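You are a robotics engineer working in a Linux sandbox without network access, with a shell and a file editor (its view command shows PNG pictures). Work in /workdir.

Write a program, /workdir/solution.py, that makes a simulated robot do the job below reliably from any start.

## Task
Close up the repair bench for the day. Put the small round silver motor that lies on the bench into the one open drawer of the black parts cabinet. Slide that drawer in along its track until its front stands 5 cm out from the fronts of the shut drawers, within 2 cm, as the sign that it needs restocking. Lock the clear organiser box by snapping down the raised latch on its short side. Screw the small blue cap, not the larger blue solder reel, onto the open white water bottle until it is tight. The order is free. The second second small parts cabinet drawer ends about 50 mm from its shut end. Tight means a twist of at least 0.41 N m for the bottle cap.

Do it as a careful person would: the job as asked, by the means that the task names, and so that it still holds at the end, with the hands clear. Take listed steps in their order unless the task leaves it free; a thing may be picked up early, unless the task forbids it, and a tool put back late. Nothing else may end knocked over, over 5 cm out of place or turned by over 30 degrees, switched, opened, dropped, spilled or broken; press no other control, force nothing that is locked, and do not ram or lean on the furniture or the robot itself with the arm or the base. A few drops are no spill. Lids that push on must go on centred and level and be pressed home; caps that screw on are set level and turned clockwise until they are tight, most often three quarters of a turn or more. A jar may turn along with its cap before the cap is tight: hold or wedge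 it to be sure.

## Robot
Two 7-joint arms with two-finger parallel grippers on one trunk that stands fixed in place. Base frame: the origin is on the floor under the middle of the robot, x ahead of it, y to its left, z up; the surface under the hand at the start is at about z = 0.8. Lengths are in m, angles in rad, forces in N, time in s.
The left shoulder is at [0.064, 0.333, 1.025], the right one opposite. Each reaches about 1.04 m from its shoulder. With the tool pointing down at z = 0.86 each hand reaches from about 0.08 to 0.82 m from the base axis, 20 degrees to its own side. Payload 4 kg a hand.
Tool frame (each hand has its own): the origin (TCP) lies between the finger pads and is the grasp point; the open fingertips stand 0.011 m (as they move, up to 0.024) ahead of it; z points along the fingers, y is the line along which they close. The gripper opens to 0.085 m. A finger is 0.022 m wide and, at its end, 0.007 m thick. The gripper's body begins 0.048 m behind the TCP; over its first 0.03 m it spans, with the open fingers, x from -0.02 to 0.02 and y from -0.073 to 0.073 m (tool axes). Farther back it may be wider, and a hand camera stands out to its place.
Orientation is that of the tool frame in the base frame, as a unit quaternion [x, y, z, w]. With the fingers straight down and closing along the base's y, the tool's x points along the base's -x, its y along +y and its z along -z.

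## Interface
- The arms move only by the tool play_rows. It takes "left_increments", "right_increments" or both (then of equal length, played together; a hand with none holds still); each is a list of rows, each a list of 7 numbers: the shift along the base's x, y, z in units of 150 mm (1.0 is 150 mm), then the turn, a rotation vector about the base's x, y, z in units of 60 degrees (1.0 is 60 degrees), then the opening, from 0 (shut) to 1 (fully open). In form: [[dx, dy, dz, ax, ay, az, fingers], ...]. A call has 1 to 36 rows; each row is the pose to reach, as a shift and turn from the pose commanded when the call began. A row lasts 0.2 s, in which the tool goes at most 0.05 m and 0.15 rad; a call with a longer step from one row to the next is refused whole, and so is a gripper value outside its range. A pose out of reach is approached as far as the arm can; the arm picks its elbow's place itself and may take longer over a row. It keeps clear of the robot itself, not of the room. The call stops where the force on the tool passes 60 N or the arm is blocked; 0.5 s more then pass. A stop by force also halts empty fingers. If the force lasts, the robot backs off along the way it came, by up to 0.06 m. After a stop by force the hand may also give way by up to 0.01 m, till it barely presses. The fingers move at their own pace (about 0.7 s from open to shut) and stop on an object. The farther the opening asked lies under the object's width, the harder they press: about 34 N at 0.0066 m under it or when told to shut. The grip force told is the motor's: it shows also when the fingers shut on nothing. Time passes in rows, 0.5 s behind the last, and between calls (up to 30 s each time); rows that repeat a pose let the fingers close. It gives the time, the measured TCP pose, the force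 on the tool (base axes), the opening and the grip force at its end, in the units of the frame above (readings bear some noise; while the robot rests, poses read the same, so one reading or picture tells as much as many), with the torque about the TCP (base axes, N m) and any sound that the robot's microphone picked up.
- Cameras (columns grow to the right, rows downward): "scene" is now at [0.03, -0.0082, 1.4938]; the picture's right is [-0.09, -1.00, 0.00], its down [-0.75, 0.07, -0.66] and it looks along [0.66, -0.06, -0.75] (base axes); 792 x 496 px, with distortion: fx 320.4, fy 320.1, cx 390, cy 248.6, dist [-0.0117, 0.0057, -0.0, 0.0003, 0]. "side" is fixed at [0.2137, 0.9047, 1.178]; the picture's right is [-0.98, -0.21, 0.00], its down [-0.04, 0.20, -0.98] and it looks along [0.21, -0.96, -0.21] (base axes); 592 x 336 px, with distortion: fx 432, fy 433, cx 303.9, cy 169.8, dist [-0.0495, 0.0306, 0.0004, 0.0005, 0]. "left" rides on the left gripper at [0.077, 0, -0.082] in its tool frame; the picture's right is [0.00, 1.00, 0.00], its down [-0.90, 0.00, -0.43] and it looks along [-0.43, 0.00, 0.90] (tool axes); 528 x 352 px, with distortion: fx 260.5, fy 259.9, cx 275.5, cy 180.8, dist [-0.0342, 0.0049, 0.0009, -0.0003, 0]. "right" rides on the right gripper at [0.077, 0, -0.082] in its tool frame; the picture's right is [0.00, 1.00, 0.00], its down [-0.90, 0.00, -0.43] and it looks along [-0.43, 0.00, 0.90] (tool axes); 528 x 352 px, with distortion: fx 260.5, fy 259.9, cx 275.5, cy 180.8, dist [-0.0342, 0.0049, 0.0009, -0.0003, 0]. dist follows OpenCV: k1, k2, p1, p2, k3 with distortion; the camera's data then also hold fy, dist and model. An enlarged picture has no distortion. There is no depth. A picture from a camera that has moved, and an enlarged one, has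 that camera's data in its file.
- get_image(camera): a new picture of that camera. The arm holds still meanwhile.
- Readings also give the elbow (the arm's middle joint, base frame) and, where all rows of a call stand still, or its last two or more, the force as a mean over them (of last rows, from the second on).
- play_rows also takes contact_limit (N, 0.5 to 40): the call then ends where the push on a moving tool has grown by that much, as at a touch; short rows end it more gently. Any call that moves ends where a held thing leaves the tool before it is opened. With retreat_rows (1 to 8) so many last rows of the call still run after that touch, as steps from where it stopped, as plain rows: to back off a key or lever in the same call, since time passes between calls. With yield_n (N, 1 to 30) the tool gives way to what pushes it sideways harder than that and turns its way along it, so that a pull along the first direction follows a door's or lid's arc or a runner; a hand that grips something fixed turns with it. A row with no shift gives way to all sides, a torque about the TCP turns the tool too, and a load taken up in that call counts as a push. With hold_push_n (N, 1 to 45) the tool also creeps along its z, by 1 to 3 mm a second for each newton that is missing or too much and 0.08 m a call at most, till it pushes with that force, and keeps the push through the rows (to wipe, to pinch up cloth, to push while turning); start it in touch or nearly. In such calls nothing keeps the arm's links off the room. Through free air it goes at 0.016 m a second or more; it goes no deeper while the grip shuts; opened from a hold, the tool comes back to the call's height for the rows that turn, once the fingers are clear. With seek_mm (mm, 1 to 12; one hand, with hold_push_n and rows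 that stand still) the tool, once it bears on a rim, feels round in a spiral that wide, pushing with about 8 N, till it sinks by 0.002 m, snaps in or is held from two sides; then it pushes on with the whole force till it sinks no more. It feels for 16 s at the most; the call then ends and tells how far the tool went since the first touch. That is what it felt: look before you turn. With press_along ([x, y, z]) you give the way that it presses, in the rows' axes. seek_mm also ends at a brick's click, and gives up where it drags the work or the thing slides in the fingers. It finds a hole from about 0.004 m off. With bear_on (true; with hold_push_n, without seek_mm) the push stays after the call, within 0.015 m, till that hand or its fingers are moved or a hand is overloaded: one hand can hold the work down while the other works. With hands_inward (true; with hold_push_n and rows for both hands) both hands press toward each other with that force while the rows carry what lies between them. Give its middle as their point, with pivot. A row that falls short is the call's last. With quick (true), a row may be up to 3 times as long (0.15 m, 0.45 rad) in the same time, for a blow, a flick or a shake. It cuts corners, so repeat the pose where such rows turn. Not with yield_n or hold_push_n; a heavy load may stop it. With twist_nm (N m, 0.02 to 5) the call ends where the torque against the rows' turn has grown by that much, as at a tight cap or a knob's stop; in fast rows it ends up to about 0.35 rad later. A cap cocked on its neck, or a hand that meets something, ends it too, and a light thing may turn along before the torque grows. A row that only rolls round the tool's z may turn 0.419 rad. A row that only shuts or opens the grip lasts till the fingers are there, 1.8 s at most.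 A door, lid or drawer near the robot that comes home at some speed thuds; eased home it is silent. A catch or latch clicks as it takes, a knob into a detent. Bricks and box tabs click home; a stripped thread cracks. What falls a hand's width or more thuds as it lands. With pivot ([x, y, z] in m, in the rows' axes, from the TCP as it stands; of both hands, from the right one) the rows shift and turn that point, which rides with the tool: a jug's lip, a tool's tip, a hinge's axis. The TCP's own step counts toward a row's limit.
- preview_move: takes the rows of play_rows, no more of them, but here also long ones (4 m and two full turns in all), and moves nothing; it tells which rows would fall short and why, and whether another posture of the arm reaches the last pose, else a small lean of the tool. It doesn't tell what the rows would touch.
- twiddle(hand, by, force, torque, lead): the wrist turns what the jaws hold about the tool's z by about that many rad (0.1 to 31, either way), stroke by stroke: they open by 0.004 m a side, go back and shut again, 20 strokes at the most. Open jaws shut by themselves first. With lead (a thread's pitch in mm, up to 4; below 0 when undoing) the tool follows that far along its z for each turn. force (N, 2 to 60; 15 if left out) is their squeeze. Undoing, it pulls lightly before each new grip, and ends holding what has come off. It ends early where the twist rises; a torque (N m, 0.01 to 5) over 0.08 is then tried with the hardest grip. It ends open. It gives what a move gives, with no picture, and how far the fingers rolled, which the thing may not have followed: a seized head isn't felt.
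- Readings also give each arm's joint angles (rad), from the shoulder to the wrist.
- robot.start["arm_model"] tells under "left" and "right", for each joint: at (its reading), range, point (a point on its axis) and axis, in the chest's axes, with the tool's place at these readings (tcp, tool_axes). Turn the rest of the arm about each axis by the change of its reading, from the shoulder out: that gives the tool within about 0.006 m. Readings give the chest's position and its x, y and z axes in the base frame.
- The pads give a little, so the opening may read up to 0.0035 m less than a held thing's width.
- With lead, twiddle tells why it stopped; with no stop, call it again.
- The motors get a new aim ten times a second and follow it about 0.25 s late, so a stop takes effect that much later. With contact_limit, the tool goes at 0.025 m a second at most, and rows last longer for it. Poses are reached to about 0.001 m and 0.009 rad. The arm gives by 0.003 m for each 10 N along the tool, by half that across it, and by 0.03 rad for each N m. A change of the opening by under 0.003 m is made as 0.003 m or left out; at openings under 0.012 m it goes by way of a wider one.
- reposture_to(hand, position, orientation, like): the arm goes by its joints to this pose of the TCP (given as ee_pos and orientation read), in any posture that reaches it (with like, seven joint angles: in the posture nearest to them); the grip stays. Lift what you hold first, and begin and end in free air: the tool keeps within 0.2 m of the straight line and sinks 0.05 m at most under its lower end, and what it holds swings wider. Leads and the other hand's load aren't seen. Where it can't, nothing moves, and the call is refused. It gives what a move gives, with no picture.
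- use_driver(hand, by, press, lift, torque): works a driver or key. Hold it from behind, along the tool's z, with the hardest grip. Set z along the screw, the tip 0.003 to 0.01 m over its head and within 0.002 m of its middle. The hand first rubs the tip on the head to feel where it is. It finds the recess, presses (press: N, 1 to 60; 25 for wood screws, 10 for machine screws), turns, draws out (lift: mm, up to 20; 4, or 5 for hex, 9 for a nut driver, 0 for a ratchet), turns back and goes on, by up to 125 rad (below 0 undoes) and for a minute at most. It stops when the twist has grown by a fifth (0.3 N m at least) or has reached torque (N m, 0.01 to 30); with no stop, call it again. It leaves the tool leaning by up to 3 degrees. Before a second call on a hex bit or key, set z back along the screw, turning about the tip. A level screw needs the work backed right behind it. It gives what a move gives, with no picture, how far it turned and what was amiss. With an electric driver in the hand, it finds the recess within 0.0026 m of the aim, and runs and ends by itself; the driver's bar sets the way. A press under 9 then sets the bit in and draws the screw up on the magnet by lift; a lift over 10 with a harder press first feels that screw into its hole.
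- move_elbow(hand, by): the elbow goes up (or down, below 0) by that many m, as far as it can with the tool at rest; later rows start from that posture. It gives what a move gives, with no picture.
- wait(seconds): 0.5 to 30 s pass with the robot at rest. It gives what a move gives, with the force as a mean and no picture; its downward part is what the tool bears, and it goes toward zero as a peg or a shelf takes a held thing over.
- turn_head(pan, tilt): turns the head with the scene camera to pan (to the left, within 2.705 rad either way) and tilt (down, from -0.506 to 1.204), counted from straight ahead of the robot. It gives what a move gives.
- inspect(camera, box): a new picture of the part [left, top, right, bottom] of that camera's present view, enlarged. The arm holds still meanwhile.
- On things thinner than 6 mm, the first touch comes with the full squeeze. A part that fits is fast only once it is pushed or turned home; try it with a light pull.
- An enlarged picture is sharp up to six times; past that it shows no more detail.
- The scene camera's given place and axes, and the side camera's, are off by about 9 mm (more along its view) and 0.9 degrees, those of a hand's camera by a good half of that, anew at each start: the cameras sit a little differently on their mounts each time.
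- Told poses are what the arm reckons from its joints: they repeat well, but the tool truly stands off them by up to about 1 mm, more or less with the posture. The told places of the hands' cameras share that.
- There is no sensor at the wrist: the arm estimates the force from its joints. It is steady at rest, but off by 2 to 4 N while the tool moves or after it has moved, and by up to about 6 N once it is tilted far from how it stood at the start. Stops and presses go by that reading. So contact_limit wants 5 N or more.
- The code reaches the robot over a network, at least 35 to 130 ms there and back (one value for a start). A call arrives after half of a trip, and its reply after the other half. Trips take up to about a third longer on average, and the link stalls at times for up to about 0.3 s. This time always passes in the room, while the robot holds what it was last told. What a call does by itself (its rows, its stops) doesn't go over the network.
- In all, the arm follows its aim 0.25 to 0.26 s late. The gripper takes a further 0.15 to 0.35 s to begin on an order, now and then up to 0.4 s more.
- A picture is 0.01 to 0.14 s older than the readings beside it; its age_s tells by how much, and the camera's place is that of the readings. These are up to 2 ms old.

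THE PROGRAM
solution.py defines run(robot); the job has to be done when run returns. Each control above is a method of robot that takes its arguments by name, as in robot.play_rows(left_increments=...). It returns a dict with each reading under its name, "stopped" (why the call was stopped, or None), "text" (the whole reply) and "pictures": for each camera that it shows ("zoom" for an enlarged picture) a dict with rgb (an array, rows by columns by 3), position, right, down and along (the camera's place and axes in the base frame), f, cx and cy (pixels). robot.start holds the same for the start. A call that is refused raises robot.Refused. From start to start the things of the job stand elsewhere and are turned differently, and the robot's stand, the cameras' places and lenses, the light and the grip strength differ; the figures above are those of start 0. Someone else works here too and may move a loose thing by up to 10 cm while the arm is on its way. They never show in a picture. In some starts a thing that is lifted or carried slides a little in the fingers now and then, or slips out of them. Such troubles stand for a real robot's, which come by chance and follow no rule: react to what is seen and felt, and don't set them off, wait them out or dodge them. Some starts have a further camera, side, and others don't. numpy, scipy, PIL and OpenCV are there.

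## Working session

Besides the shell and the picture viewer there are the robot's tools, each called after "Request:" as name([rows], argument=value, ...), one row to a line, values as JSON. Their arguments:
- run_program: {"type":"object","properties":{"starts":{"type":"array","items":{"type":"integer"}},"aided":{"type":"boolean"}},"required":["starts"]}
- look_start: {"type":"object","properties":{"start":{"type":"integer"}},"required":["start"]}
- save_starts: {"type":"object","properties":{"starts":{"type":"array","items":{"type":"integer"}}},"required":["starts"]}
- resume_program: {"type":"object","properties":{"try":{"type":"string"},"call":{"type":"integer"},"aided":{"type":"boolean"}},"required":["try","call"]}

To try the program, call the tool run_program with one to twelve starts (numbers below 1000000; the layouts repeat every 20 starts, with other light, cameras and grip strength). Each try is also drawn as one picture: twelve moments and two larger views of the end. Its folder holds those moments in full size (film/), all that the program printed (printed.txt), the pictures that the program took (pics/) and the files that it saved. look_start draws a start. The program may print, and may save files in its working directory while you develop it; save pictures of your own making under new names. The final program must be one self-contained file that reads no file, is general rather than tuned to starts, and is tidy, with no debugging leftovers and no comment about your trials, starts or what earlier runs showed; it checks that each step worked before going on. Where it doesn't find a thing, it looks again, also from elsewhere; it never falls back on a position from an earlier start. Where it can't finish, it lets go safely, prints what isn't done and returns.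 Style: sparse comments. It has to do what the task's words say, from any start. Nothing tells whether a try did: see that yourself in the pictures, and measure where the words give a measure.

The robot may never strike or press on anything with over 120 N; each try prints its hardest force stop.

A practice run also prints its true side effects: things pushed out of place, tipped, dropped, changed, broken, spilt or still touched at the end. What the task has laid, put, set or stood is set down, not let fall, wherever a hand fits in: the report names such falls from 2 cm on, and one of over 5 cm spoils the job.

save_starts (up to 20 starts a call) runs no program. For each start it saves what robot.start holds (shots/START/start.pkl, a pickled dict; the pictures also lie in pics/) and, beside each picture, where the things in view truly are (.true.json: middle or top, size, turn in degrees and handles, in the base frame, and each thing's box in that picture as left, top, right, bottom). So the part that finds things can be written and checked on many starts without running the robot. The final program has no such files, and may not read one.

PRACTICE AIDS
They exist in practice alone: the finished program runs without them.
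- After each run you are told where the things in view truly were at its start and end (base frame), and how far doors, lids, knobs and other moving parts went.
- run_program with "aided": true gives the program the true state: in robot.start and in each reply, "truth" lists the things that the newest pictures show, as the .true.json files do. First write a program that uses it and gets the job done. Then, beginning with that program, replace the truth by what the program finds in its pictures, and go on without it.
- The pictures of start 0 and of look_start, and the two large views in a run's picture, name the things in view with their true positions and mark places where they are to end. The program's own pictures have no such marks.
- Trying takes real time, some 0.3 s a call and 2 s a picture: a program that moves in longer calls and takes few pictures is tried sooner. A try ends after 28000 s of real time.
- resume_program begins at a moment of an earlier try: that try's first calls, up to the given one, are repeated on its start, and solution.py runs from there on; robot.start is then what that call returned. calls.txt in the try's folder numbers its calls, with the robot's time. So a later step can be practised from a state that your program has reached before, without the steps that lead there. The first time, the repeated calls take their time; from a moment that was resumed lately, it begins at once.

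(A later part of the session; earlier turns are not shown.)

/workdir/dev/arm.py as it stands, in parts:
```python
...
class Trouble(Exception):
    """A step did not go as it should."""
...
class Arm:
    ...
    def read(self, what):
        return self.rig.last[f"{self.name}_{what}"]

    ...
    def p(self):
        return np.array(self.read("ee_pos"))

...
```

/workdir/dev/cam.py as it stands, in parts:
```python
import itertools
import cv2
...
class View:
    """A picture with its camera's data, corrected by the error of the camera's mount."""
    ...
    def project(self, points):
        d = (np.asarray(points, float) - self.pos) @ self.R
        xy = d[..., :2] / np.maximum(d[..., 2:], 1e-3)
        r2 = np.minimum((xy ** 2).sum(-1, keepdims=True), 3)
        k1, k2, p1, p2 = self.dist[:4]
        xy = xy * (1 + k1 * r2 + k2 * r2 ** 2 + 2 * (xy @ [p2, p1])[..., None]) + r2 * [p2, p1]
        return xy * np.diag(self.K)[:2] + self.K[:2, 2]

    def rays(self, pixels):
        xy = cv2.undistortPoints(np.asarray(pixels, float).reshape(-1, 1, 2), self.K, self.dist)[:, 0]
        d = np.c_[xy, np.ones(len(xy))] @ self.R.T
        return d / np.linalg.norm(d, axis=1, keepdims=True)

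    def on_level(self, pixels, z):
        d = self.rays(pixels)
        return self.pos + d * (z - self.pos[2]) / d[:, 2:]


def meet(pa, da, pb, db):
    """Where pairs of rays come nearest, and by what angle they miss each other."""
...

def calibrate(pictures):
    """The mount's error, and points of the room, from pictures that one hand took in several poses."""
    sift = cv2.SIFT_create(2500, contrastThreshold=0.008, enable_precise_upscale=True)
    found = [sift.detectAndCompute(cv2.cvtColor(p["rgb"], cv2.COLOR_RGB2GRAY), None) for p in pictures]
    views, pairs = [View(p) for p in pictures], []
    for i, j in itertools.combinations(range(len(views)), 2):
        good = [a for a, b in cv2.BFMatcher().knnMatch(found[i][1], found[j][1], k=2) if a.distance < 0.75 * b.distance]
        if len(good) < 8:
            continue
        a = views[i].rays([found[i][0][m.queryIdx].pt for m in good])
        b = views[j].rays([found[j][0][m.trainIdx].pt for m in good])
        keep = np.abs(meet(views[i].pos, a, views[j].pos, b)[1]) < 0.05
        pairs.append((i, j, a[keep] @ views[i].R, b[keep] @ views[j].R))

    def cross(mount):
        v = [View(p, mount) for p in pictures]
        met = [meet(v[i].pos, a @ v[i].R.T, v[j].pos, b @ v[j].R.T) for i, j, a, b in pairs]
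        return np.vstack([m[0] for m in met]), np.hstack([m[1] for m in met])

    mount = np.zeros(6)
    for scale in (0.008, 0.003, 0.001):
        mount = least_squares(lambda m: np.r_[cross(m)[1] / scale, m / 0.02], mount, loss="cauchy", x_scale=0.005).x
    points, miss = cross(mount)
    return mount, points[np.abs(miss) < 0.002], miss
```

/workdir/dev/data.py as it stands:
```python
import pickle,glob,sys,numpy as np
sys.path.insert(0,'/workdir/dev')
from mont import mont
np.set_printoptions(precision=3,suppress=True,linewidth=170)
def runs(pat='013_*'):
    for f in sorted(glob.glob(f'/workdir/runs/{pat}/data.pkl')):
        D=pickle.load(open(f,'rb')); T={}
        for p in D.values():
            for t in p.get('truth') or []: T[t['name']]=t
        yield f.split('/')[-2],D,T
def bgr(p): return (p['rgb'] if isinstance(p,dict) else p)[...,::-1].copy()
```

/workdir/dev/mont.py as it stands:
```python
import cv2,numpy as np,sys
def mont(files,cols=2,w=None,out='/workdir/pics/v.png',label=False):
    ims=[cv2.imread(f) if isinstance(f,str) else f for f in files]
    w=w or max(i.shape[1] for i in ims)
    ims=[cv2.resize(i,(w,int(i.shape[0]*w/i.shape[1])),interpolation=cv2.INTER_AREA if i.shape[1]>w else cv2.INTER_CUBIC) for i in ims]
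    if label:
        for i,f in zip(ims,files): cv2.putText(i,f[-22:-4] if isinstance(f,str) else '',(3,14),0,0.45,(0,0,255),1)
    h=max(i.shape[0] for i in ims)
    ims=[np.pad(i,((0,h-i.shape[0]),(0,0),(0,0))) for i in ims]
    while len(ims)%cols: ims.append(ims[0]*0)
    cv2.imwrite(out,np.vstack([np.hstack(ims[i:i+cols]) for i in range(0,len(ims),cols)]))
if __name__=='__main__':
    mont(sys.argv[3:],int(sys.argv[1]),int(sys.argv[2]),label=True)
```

View /workdir/pics/v1.png

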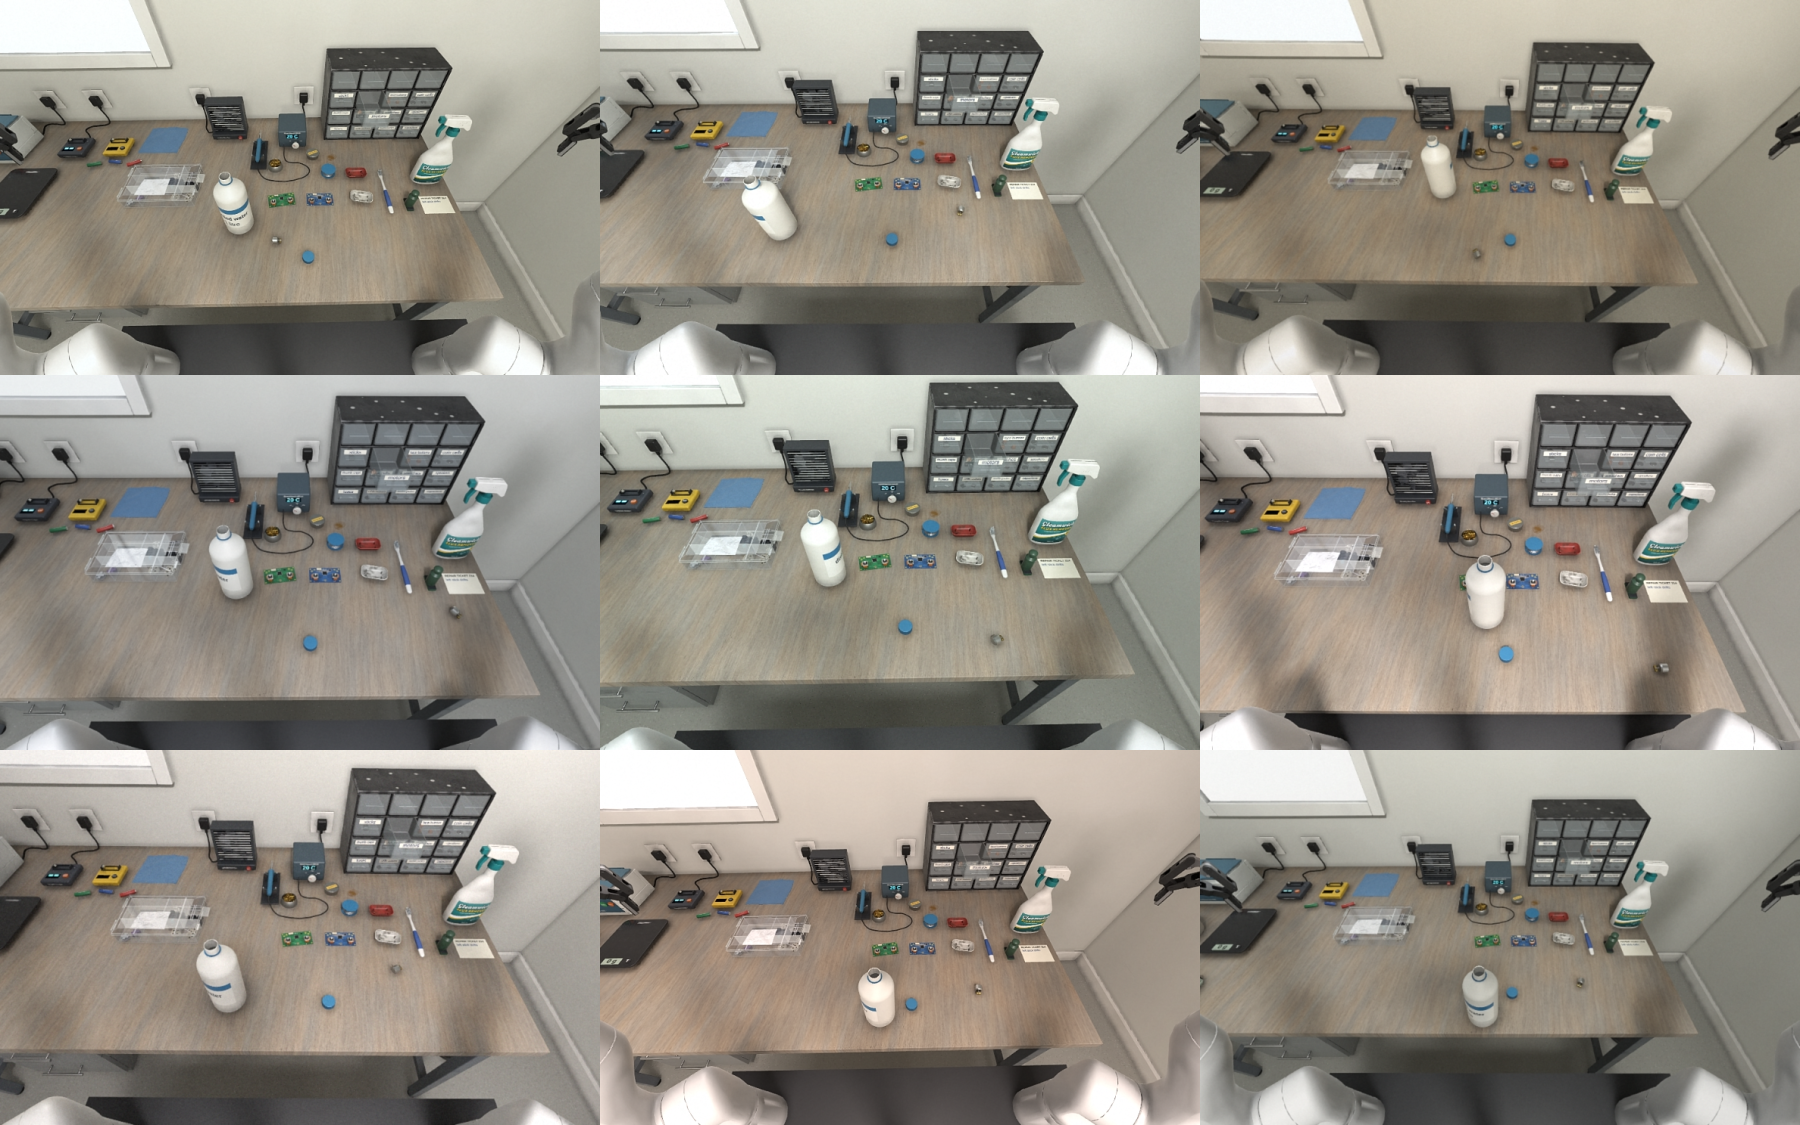

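View /workdir/pics/v2.png

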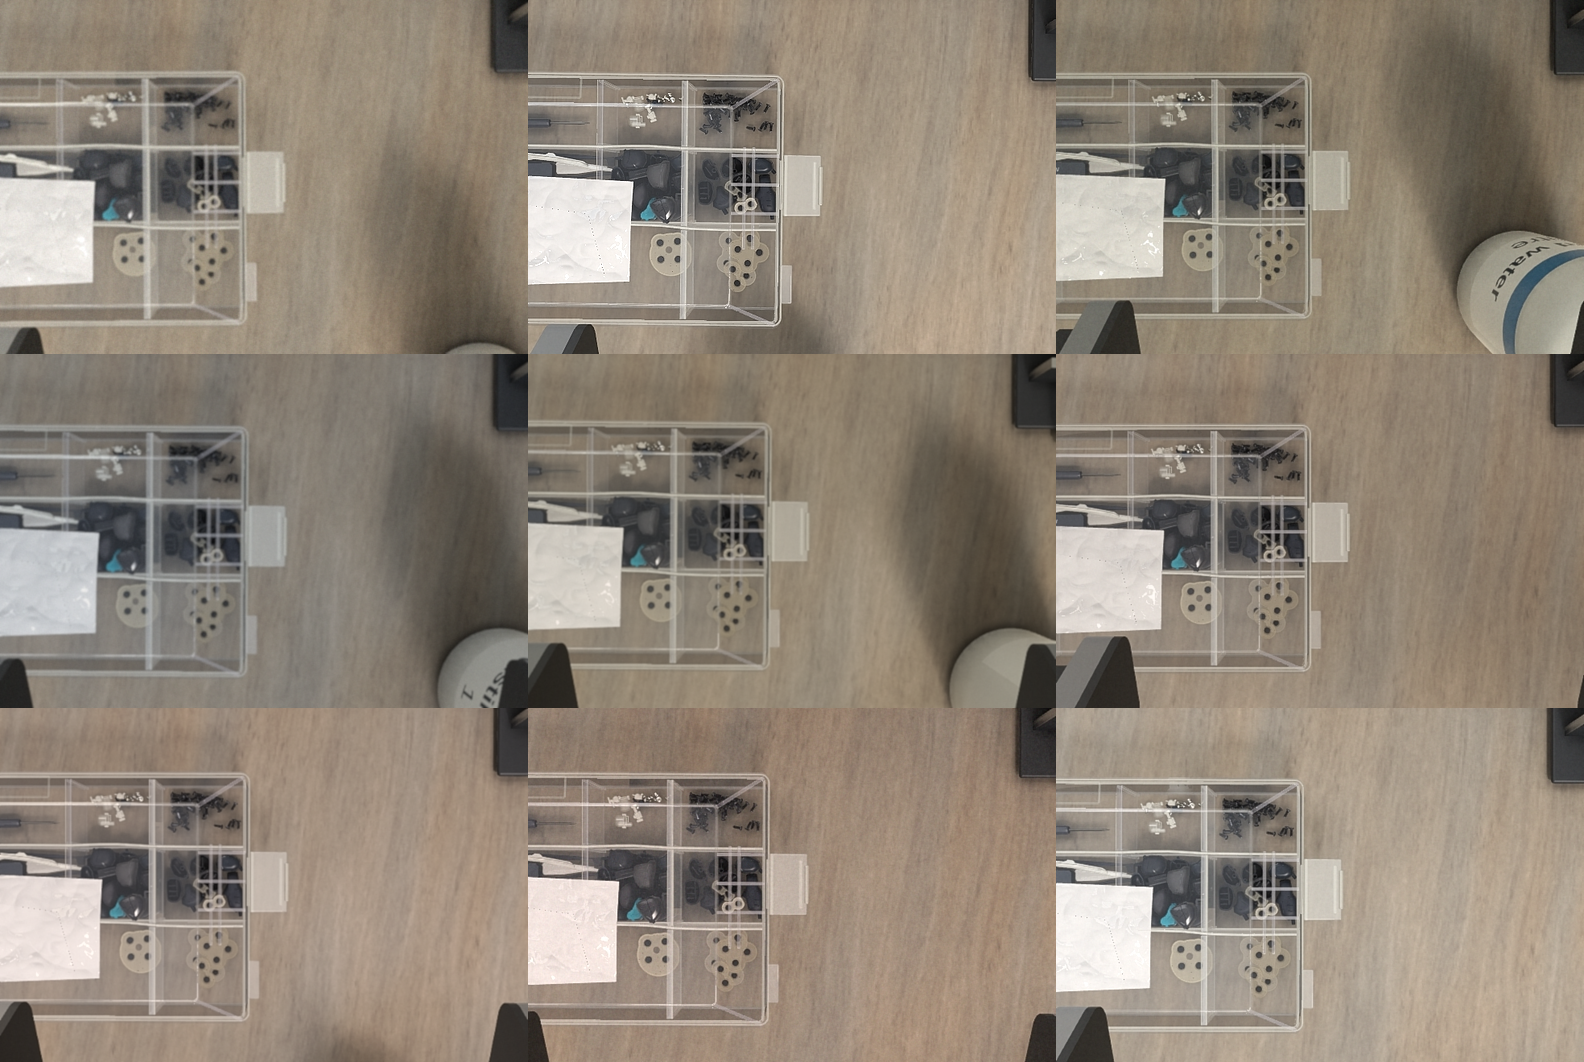

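View /workdir/pics/v3.png

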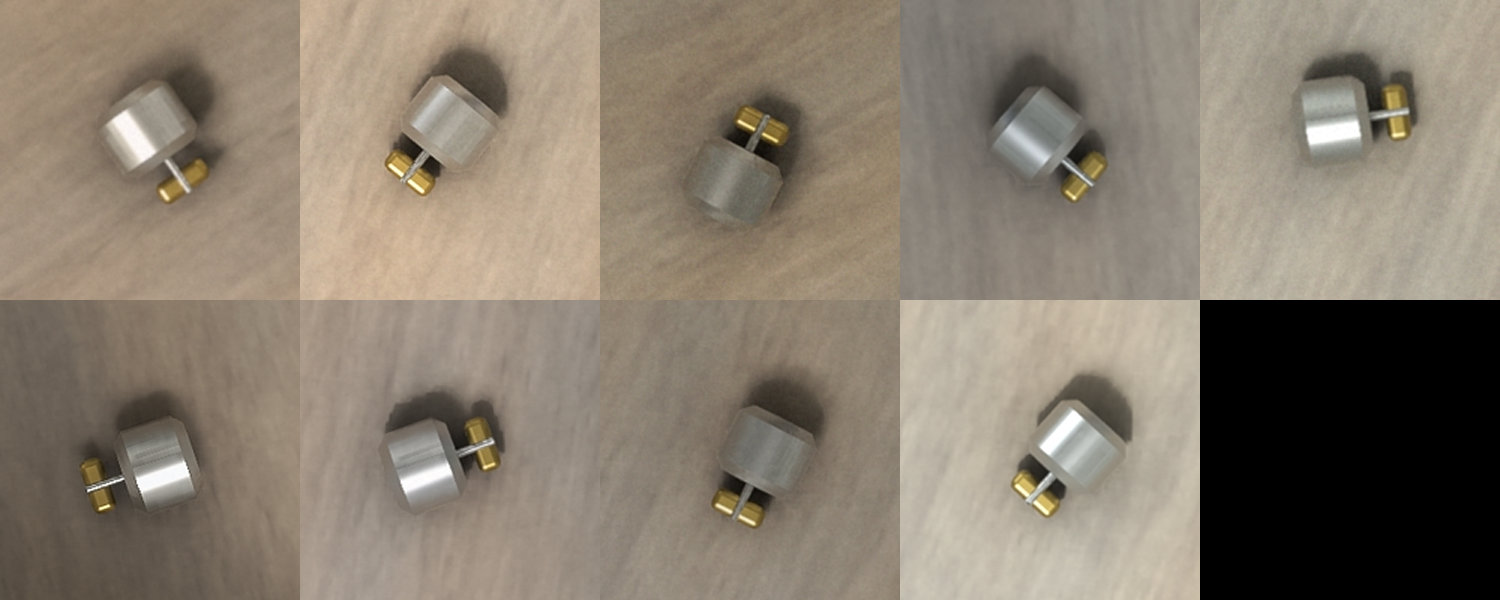

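```bash
cd /workdir; cat > dev/t_feat.py <<'E'
from data import *
from cam import *
def plan(v,mid,half,step):
    g=np.arange(-half,half+1e-9,step); X,Y=np.meshgrid(g,g)
    uv=v.project(np.stack([X,Y,0*X],-1)+mid).astype(np.float32)
    return cv2.remap(v.rgb,uv[...,0],uv[...,1],cv2.INTER_LINEAR)
rows=[]
for n,D,T in runs():
    m=np.array(T['rumble motor']['centre'])
    out=[]
    tiles=[View(D['s%d'%i]) for i in range(6)]
    tile=min(tiles,key=lambda v:np.abs((v.project(m)-[396,248])/[396,248]).max())
    for v in (View(D['motorz']),View(D['motor']),tile):
        im=plan(v,m,0.035,0.0005); bg=np.median(im.reshape(-1,3),0)
        L=np.log(im+10.)-np.log(bg+10.)
        w=L[...,0]-L[...,2]
        out+=[im[...,::-1],cv2.applyColorMap(np.clip(128+w*400,0,255).astype(np.uint8),cv2.COLORMAP_JET)]
    out=np.hstack(out); rows.append(out)
    print(n,bg,T['rumble motor']['yaw'])
mont(rows,2,846)
E
cd dev; python t_feat.py
```

```text
013_start20 [155. 143. 124.] -94.0
013_start22 [165. 154. 135.] 159.0
013_start23 [143. 128. 106.] 28.0
013_start25 [124. 116. 107.] -145.0
013_start27 [169. 162. 144.] -65.0
013_start29 [101.  90.  78.] 90.0
013_start31 [163. 148. 134.] -62.0
013_start34 [183. 159. 138.] 169.0
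013_start39 [160. 149. 132.] 151.0
```

View /workdir/pics/v.png

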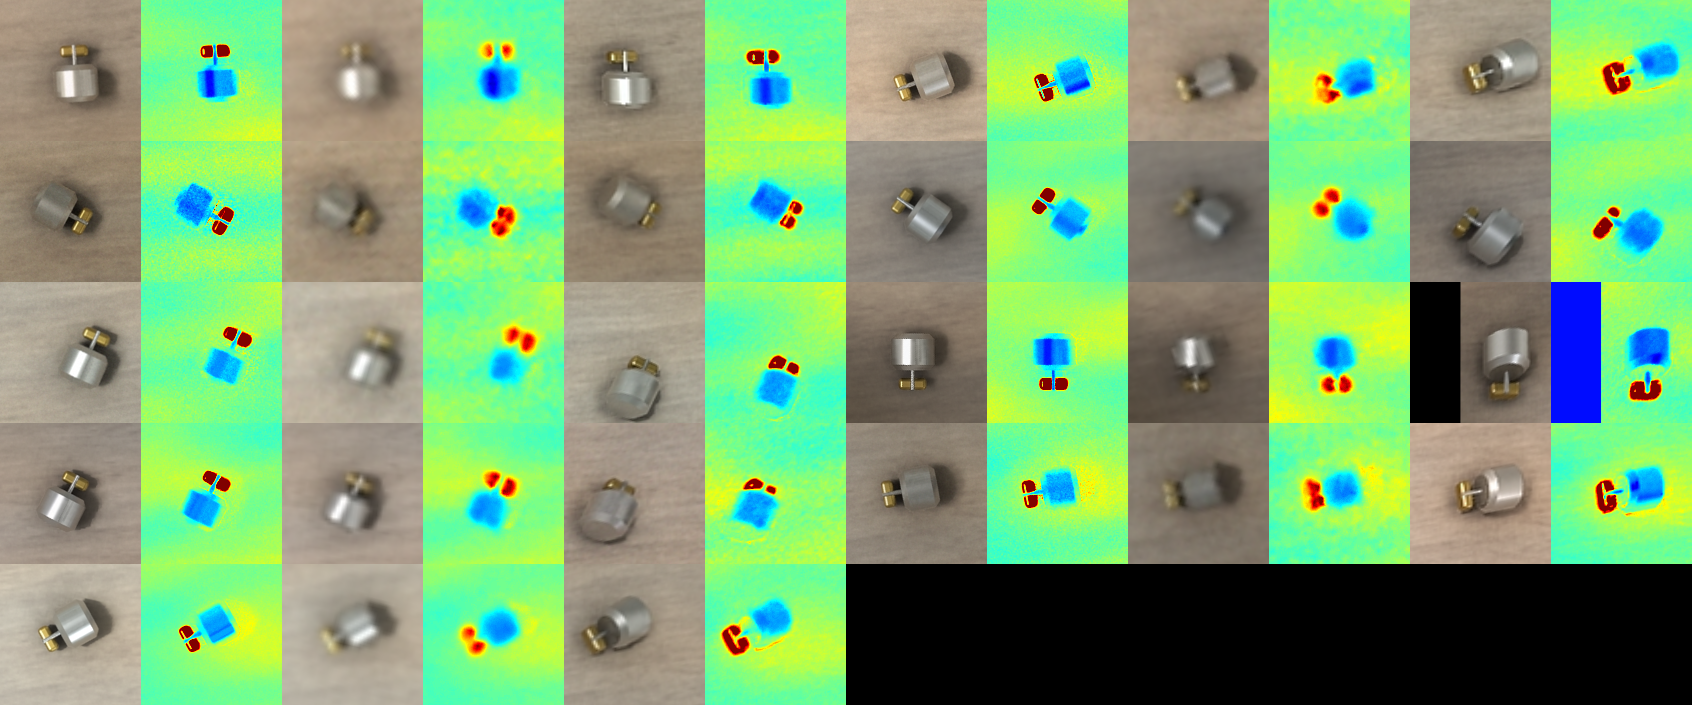

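```bash
cd /workdir; cat > dev/t_feat2.py <<'E'
from data import *
from cam import *
def plan(vs,mid,half,step):
    X,Y=np.meshgrid(np.arange(-half[0],half[0]+1e-9,step),np.arange(-half[1],half[1]+1e-9,step)); out=np.zeros(X.shape+(3,),np.uint8)
    for v in vs:
        uv=v.project(np.stack([X,Y,0*X],-1)+mid).astype(np.float32)
        cv2.remap(v.rgb,uv[...,0],uv[...,1],cv2.INTER_LINEAR,out,cv2.BORDER_TRANSPARENT)
    return out
rows=[]
for k,(n,D,T) in enumerate(runs()):
    if k not in (1,2,3,7): continue
    vs=[View(D['scene'])]+[View(D['s%d'%i]) for i in range(6)]
    im=plan(vs,[0.55,0.15,0.845],(0.3,0.55),0.0015)
    L=np.log(im+10.); w=L[...,0]-L[...,2]; w-=np.median(w)
    g=L.mean(2).astype(np.float32); top=cv2.morphologyEx(g,cv2.MORPH_TOPHAT,np.ones((5,5)))
    rows+=[im[...,::-1],cv2.applyColorMap(np.clip(128+w*400,0,255).astype(np.uint8),cv2.COLORMAP_JET),cv2.cvtColor(np.clip(top*1000,0,255).astype(np.uint8),cv2.COLOR_GRAY2BGR)]
mont([np.ascontiguousarray(r.transpose(1,0,2)[::-1,::-1]) for r in rows],3,600)
E
cd dev; python t_feat2.py
```

```text
(no output)
```

View /workdir/pics/v.png

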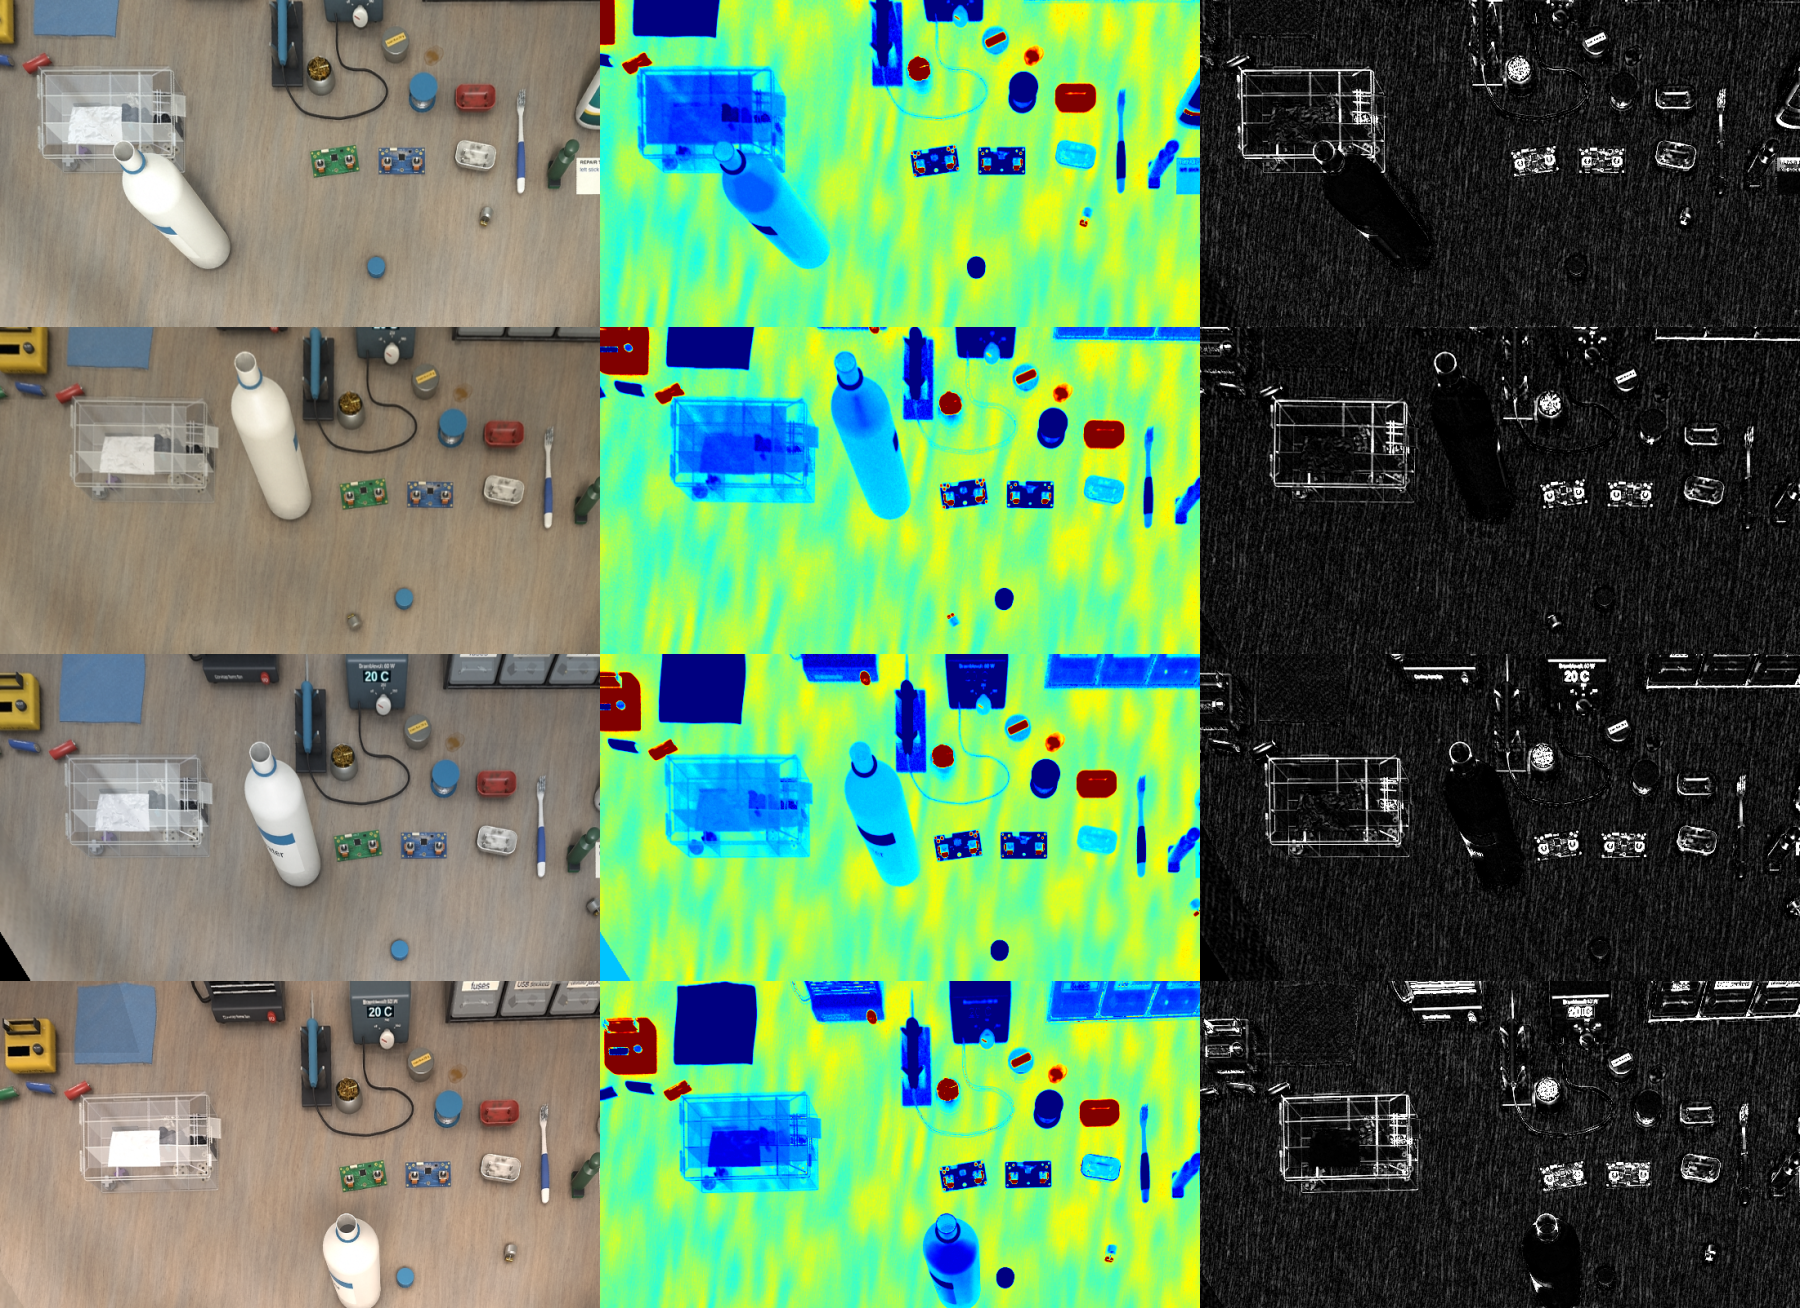

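```bash
cd /workdir/dev; python - <<'E'
s=open('cam.py').read()
i=s.index('def calibrate')
s=s[:i]+'''def calibrate(pictures):
    """The mount's error and the bench's height, from pictures that one hand took in several poses."""
    sift = cv2.SIFT_create(2500, contrastThreshold=0.008, enable_precise_upscale=True)
    found = [sift.detectAndCompute(cv2.cvtColor(p["rgb"], cv2.COLOR_RGB2GRAY), None) for p in pictures]
    pairs = []
    for i, j in itertools.combinations(range(len(pictures)), 2):
        matches = cv2.BFMatcher().knnMatch(found[i][1], found[j][1], k=2)
        good = [a for a, b in matches if a.distance < 0.75 * b.distance]
        if len(good) >= 8:
            pairs.append((i, j, [found[i][0][m.queryIdx].pt for m in good], [found[j][0][m.trainIdx].pt for m in good]))
    if len(pairs) < 3:
        raise Trouble("a hand's camera saw too little to be calibrated")
    pairs = [(i, j, np.array(a), np.array(b)) for i, j, a, b in pairs]

    def cross(mount):
        v = [View(p, mount) for p in pictures]
        met = [meet(v[i].pos, v[i].rays(a), v[j].pos, v[j].rays(b)) for i, j, a, b in pairs]
        return np.hstack([m[0][:, 2] for m in met]), np.hstack([m[1] for m in met])

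    def gaps(x):
        v = [View(p, x[:6]) for p in pictures]
        return np.vstack([v[i].on_level(a, x[6]) - v[j].on_level(b, x[6]) for i, j, a, b in pairs])[:, :2]

    mount = np.zeros(6)
    for scale in (0.008, 0.002):
        mount = least_squares(lambda m: np.r_[cross(m)[1] / scale, m / 0.02], mount, loss="cauchy", x_scale=0.005).x
    heights, miss = cross(mount)
    heights = heights[np.abs(miss) < 0.003]
    x = np.r_[mount, max(heights, key=lambda z: np.sum(np.abs(heights - z) < 0.0015))]
    for limit in (0.003, 0.0015):
        flat = np.linalg.norm(gaps(x), axis=1) < limit
        x = least_squares(lambda x: gaps(x)[flat].ravel() / 0.0003, x, loss="cauchy", x_scale=0.005).x
    return x[:6], x[6]
'''
open('cam.py','w').write(s)
E
cat > t_cal.py <<'E'
from data import *
from cam import *
import time
C={}
for n,D,T in runs('01[23]_*'):
    for h in('left','right'):
        t=time.time(); m,z=calibrate([D[h+'c%d'%i] for i in range(6)]); t=time.time()-t
        m2,z2=calibrate([D[h+'c%d'%i] for i in (1,2,3,4,5)])
        C[n,h]=m,z
        print(n,h,m[:3]*1e3,np.degrees(m[3:]),'z %.4f'%z,'| diff',(m2-m)[:3]*1e3,np.degrees((m2-m)[3:]),'%.4f %.1fs'%(z2,t))
pickle.dump(C,open('cal.pkl','wb'))
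E
sed -i 's/precision=3/precision=2/' data.py; python t_cal.py
```

```text
012_start26 left [-1.18 -0.46 -2.45] [-0.42  0.44  0.07] z 0.7997 | diff [-0.12 -0.09 -0.11] [-0.01  0.01 -0.  ] 0.7996 3.2s
012_start26 right [-2.79 -0.68 -5.24] [-0.2   0.39 -0.41] z 0.8016 | diff [ 1.22 -0.03  0.03] [ 0.01 -0.15  0.04] 0.8016 4.5s
012_start38 left [ 4.15 -2.38 -6.92] [ 0.5  -0.22 -0.09] z 0.7999 | diff [-0.29 -0.22 -0.03] [-0.02  0.04 -0.  ] 0.7998 3.7s
012_start38 right [ 4.34 -3.22  0.84] [ 0.39  0.1  -0.53] z 0.8008 | diff [-0.44 -0.33  0.13] [-0.03  0.07  0.11] 0.8007 3.9s
013_start20 left [-4.48 -2.6   8.84] [-0.08  0.31  0.18] z 0.8003 | diff [-0.52  0.19 -0.17] [0.03 0.07 0.02] 0.8003 3.9s
013_start20 right [-0.24  2.11  3.44] [-0.32 -0.05 -0.1 ] z 0.8017 | diff [ 1.25 -1.54  0.11] [-0.19 -0.16  0.05] 0.8017 5.1s
013_start22 left [-7.54 -2.86  4.04] [ 0.2  -0.07 -0.6 ] z 0.7985 | diff [-0.08 -0.08  0.13] [-0.01  0.   -0.01] 0.7985 2.8s
013_start22 right [ 1.73  1.08 -2.43] [-0.6   0.44  0.13] z 0.8018 | diff [-0.79 -0.17 -0.62] [0.01 0.12 0.12] 0.8015 3.6s
013_start23 left [-5.42  1.03 -6.6 ] [ 0.19 -0.21  0.18] z 0.8002 | diff [-0.31  0.2   0.64] [ 0.05  0.02 -0.17] 0.8006 3.6s
013_start23 right [-1.62 -4.04  8.04] [-0.36  0.63 -0.31] z 0.8025 | diff [ 0.82 -1.16  0.23] [-0.12 -0.08  0.18] 0.8021 4.2s
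013_start25 left [0.79 0.05 4.25] [ 0.13 -0.13 -0.  ] z 0.8000 | diff [ 0.82 -0.04  0.41] [-0.03 -0.1   0.12] 0.7996 2.8s
013_start25 right [-0.1   0.42  1.12] [-0.21  0.15 -0.15] z 0.7994 | diff [ 0.36 -0.03  0.12] [-0.01 -0.05 -0.01] 0.7996 3.6s
013_start27 left [-0.07  2.5  -1.56] [-0.16  0.17 -0.18] z 0.7997 | diff [-0.74  0.09 -0.6 ] [-0.    0.12  0.15] 0.8002 3.8s
013_start27 right [3.33 7.43 5.58] [-0.11 -0.47  0.29] z 0.8007 | diff [-0.72 -0.05 -0.06] [-0.01  0.09 -0.01] 0.8007 3.9s
013_start29 left [-6.03  4.26 -1.59] [ 0.58 -0.24  0.3 ] z 0.8001 | diff [-0.42 -0.21 -0.06] [-0.02  0.06  0.01] 0.8002 3.5s
013_start29 right [ 2.51 -2.51  1.78] [-0.07  0.18 -0.34] z 0.8010 | diff [-0.27 -0.13  0.13] [-0.02  0.04  0.05] 0.8011 2.6s
013_start31 left [2.32 0.34 0.13] [-0.42 -0.67  0.08] z 0.7992 | diff [-0.08  0.31  0.29] [0.04 0.   0.01] 0.7991 3.3s
013_start31 right [ 1.79  1.9  -3.51] [ 0.32  0.25 -0.78] z 0.8003 | diff [ 1.02  0.55 -0.22] [ 0.05 -0.16 -0.2 ] 0.8007 3.2s
013_start34 left [1.88 0.71 6.67] [-0.22  0.05 -0.13] z 0.8014 | diff [-0.59  0.89 -0.25] [0.12 0.08 0.13] 0.8015 3.7s
013_start34 right [ 1.09  0.05 -3.69] [ 0.69 -0.26 -0.04] z 0.7973 | diff [-0.28 -0.69  0.37] [-0.08  0.04  0.06] 0.7972 3.6s
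013_start39 left [-5.35  1.99  6.67] [ 0.43  0.29 -0.11] z 0.7990 | diff [ 0.02 -0.58  0.58] [-0.06 -0.02 -0.07] 0.7991 3.7s
013_start39 right [  1.05  -0.6  -10.69] [ 0.3  -0.41  0.28] z 0.7989 | diff [-0.36  0.03  0.12] [0.01 0.05 0.03] 0.7987 3.3s
```

```bash
cd /workdir/dev; cat > see.py <<'E'
from cam import *
from arm import *
Found = collections.namedtuple("Found", "score at yaw")
CAP_R, CAP_H = 0.017, 0.016
RING_R, RING_Z, BOTTLE_R, BOTTLE_H = 0.017, 0.210, 0.043, 0.228
LID_HALF, LID_Z = (0.1235, 0.0705), 0.046


def ramp(values, low, high):
    return np.clip((values - low) / (high - low), 0, 1).astype(np.float32)


def blueness(rgb):
    return ramp(np.log((rgb[..., 2] + 10.0) / (rgb[..., 0] + 10.0)), 0.15, 0.6) * (rgb[..., 2] > rgb[..., 1])


def block(near, far, half):
    return lambda u, v: (near <= u) & (u <= far) & (np.abs(v) <= half)


def ring(inner, outer, at=0.0):
    return lambda u, v: (inner <= np.hypot(u - at, v)) & (np.hypot(u - at, v) <= outer)


class Plan:
    """Views laid out on one level as seen from above, with cues that hardly depend on the light."""

    def __init__(self, views, middle, half, step):
        line = np.arange(-half, half, step)
        self.step, self.grid = step, np.stack(np.meshgrid(line, line, [0.0]), -1)[:, :, 0] + middle
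        rgb = np.zeros(self.grid.shape, np.uint8)
        for view in views:
            where = view.project(self.grid).astype(np.float32)
            cv2.remap(view.rgb, where, None, cv2.INTER_LINEAR, rgb, cv2.BORDER_TRANSPARENT)
        self.rgb=rgb
        seen, log = rgb.any(axis=2), np.log(rgb + np.float32(10))
        self.light, self.blue = log.mean(axis=2), blueness(rgb)
        warmth = log[..., 0] - log[..., 2]
        usual = np.percentile(warmth[seen], 60) if seen.any() else 0
        self.warmth = np.where(seen, warmth - usual, 0)
        self.grey = ramp(self.warmth, -0.04, -0.14) * ramp(self.warmth, -0.5, -0.35)

    def match(self, parts, reach, yaws=(0.0,)):
        """Where the product of the cues, each averaged over its part of a shape, is largest."""
        n = int(reach / self.step)
        x, y = np.meshgrid(*[np.arange(-n, n + 1) * self.step] * 2)
        best = Found(-1, None, None)
        for yaw in yaws:
            score = 1
            for cue, part in parts:
                mask = part(x * np.cos(yaw) + y * np.sin(yaw), y * np.cos(yaw) - x * np.sin(yaw)).astype(np.float32)
                score = score * cv2.filter2D(cue, -1, mask / mask.sum(), borderType=cv2.BORDER_CONSTANT)
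            if score.max() > best.score:
                best = Found(score.max(), self.grid[np.unravel_index(score.argmax(), score.shape)], yaw)
        return best


def see_motor(plan):
    parts = [(plan.grey, block(-0.007, 0.007, 0.009)), (ramp(plan.warmth, 0.05, 0.3), block(0.0125, 0.0175, 0.0065)),
             (ramp(np.abs(plan.warmth), 0.12, 0.05), ring(0.017, 0.024, 0.004))]
    return plan.match(parts, 0.03, np.arange(0, 2 * np.pi, min(0.2, 130 * plan.step)))


def see_cap(plan):
    return plan.match([(plan.blue, ring(0, CAP_R)), (ramp(np.abs(plan.warmth), 0.5, 0.3), ring(0.021, 0.025))] +[(1-plan.blue,ring(0.021, 0.025))], 0.026)


def see_neck(plan):
    return plan.match([(plan.blue, ring(0.0143, RING_R)), (1 - plan.blue, ring(0, 0.013)), (1 - plan.blue, ring(0.019, 0.03)),
                       (ramp(plan.light - np.median(plan.light[plan.rgb.any(axis=2)]), -0.1, 0.15), ring(0.019, 0.03))], 0.031)


def see_lid(plan):
    ridges = ramp(cv2.morphologyEx(plan.light, cv2.MORPH_TOPHAT, np.ones((int(0.008 / plan.step) | 1,) * 2)), 0.04, 0.15)
    a, b = LID_HALF
    def edge(u, v, out):
        return np.abs(np.maximum(np.abs(u) - a, np.abs(v) - b) - out) <= 0.002
    parts = [(ridges, lambda u, v: edge(u, v, 0)), (plan.grey, block(-a, a, b))]
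    return plan.match(parts, 0.15, np.arange(0, np.pi, 0.025))
E
sed -i 's/^import itertools/import collections\nimport itertools/' cam.py; sed -i '1i from cam import *' arm.py
cat > t_coarse.py <<'E'
from data import *
from see import *
import time
for n,D,T in runs():
    vs=[View(D['scene'])]+[View(D['s%d'%i]) for i in range(6)]
    out=n[-7:]
    for f,name,z,step in ((see_motor,'rumble motor',0.01,0.0015),(see_cap,'bottle cap',0.008,0.0015),(see_neck,'water bottle',RING_Z,0.001),(see_lid,'organiser lid',LID_Z,0.002)):
        t=time.time(); P=Plan(vs,[0.5,0,0.8+z],0.65,step); r=f(P); t=time.time()-t
        tr=np.array(T[name]['centre'])
        m=np.linalg.norm((P.grid-tr)[...,:2],axis=2)<(0.04 if f!=see_lid else 0.15)
        for c in (P.grey,P.blue,P.warmth): c[m]=0
        r2=f(P)
        out+=' | %.2f %s %3.0f (%.2f %s) %.1fs'%(r.score,np.round((r.at-tr)[:2]*1e3).astype(int),np.degrees(r.yaw),r2.score,r2.at[:2],t)
    print(out)
E
python t_coarse.py
```

```text
Still running in the background as job /tmp/bash_jobs.1000/25f8f684a92f (pid 2234).
```

```bash
cat /tmp/bash_jobs.1000/25f8f684a92f/stdout /tmp/bash_jobs.1000/25f8f684a92f/stderr; top -bn1 | head -12; kill -- -$(cat /tmp/bash_jobs.1000/25f8f684a92f/pid); cd /workdir/dev; python -c "
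import cv2,numpy as np,time
print(cv2.__version__,cv2.getNumThreads())
a=np.random.rand(866,866).astype(np.float32)
for k in (41,151):
  m=np.random.rand(k,k).astype(np.float32)
  t=time.time(); cv2.filter2D(a,-1,m,borderType=cv2.BORDER_CONSTANT); print(time.time()-t)
  t=time.time(); cv2.matchTemplate(a,m,cv2.TM_CCORR); print(time.time()-t)
"
```

```text
top - 17:32:19 up  1:12,  0 users,  load average: 1.00, 0.96, 0.64
Tasks: 83 total, 2 running, 81 sleep, 0 d-sleep, 0 stopped, 0 zombie
%Cpu(s): 48.8 us,  0.0 sy,  0.0 ni, 51.2 id,  0.0 wa,  0.0 hi,  0.0 si,  0.0 st 
MiB Mem :   3984.7 total,   3292.8 free,    548.3 used,    362.4 buff/cache     
MiB Swap:      0.0 total,      0.0 free,      0.0 used.   3436.4 avail Mem 

  PID USER      PR  NI    VIRT    RES    SHR S  %CPU  %MEM     TIME+ COMMAND
 2240 agent     20   0  725556 257316  55900 R  98.8   6.3   9:49.10 python3.13
    1 root      10 -10   62340  11404   9216 S   0.0   0.3   0:15.45 process_a+
    2 root      20   0       0      0      0 S   0.0   0.0   0:00.01 kthreadd
    3 root      20   0       0      0      0 S   0.0   0.0   0:00.00 pool_work+
    4 root       0 -20       0      0      0 I   0.0   0.0   0:00.00 kworker/R+
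4.12.0 2
0.18173956871032715
0.011475086212158203
0.13532400131225586
0.013970613479614258
```

```bash
cd /workdir/dev; python - <<'E'
s=open('see.py').read()
s=s.replace("cv2.filter2D(cue, -1, mask / mask.sum(), borderType=cv2.BORDER_CONSTANT)","cv2.matchTemplate(cue, mask / mask.sum(), cv2.TM_CCORR)")
s=s.replace("self.grid[np.unravel_index(score.argmax(), score.shape)]","self.grid[n:, n:][np.unravel_index(score.argmax(), score.shape)]")
open('see.py','w').write(s)
E
timeout 300 python -u t_coarse.py
```

```text
start20 | 0.49 [-3  9] 257 (0.35 [ 0.73 -0.07]) 2.2s | 0.98 [-1  3]   0 (0.56 [0.81 0.15]) 1.1s | 0.33 [-7  5]   0 (0.23 [0.35 0.14]) 2.6s | 0.51 [ 329 -731]  92 (0.51 [ 0.92 -0.28]) 1.9s
start22 | 0.43 [267 316]  11 (0.43 [0.73 0.11]) 1.8s | 0.98 [8 0]   0 (0.55 [0.89 0.19]) 0.7s | 0.44 [6 4]   0 (0.19 [0.34 0.29]) 2.3s | 0.42 [ 353 -749]  90 (0.42 [ 0.99 -0.25]) 1.9s
start23 | 0.45 [391  -2]   0 (0.45 [0.72 0.06]) 1.3s | 0.97 [-1 -4]   0 (0.51 [0.88 0.13]) 0.6s | 0.21 [ 4 -5]   0 (0.11 [ 0.26 -0.04]) 2.4s | 0.46 [ 335 -849]  89 (0.46 [ 0.97 -0.4 ]) 1.8s
start25 | 0.47 [ 7 11] 201 (0.42 [0.85 0.21]) 1.2s | 0.99 [2 5]   0 (0.58 [0.82 0.14]) 0.6s | 0.35 [-2  4]   0 (0.27 [0.4  0.14]) 2.0s | 0.46 [ 335 -831]  90 (0.46 [ 0.92 -0.38]) 1.9s
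start27 | 0.42 [ 0 21] 290 (0.40 [ 0.78 -0.06]) 1.3s | 0.98 [-3 15]   0 (0.56 [0.87 0.16]) 0.6s | 0.37 [-4 19]   0 (0.25 [0.44 0.14]) 2.5s | 0.52 [ 343 -791]  92 (0.52 [ 0.98 -0.34]) 2.0s
start29 | 0.40 [412 475]  11 (0.40 [0.65 0.08]) 1.4s | 0.98 [16 14]   0 (0.56 [0.82 0.16]) 0.8s | 0.37 [21 15]   0 (0.17 [ 0.67 -0.48]) 2.3s | 0.50 [ 383 -897]  89 (0.50 [ 0.92 -0.45]) 1.9s
start31 | 0.47 [306 161]  22 (0.47 [ 0.78 -0.13]) 1.3s | 0.98 [-9  5]   0 (0.56 [0.87 0.09]) 0.7s | 0.42 [-6  6]   0 (0.28 [0.3  0.14]) 2.6s | 0.52 [ 333 -819]  89 (0.52 [ 0.97 -0.42]) 1.9s
start34 | 0.42 [294 309]  11 (0.42 [0.66 0.06]) 1.2s | 0.95 [ 1 -6]   0 (0.51 [0.81 0.13]) 0.7s | 0.32 [ 0 -6]   0 (0.16 [0.24 0.05]) 1.9s | 0.54 [ 325 -817]  92 (0.54 [ 0.91 -0.37]) 2.1s
start39 | 0.33 [289 306]   0 (0.33 [0.69 0.05]) 1.4s | 0.97 [ -7 -10]   0 (0.55 [0.84 0.12]) 0.8s | 0.29 [ -3 -11]   0 (0.26 [0.24 0.03]) 2.3s | 0.48 [ 295 -839]  90 (0.48 [ 0.93 -0.39]) 1.9s
```

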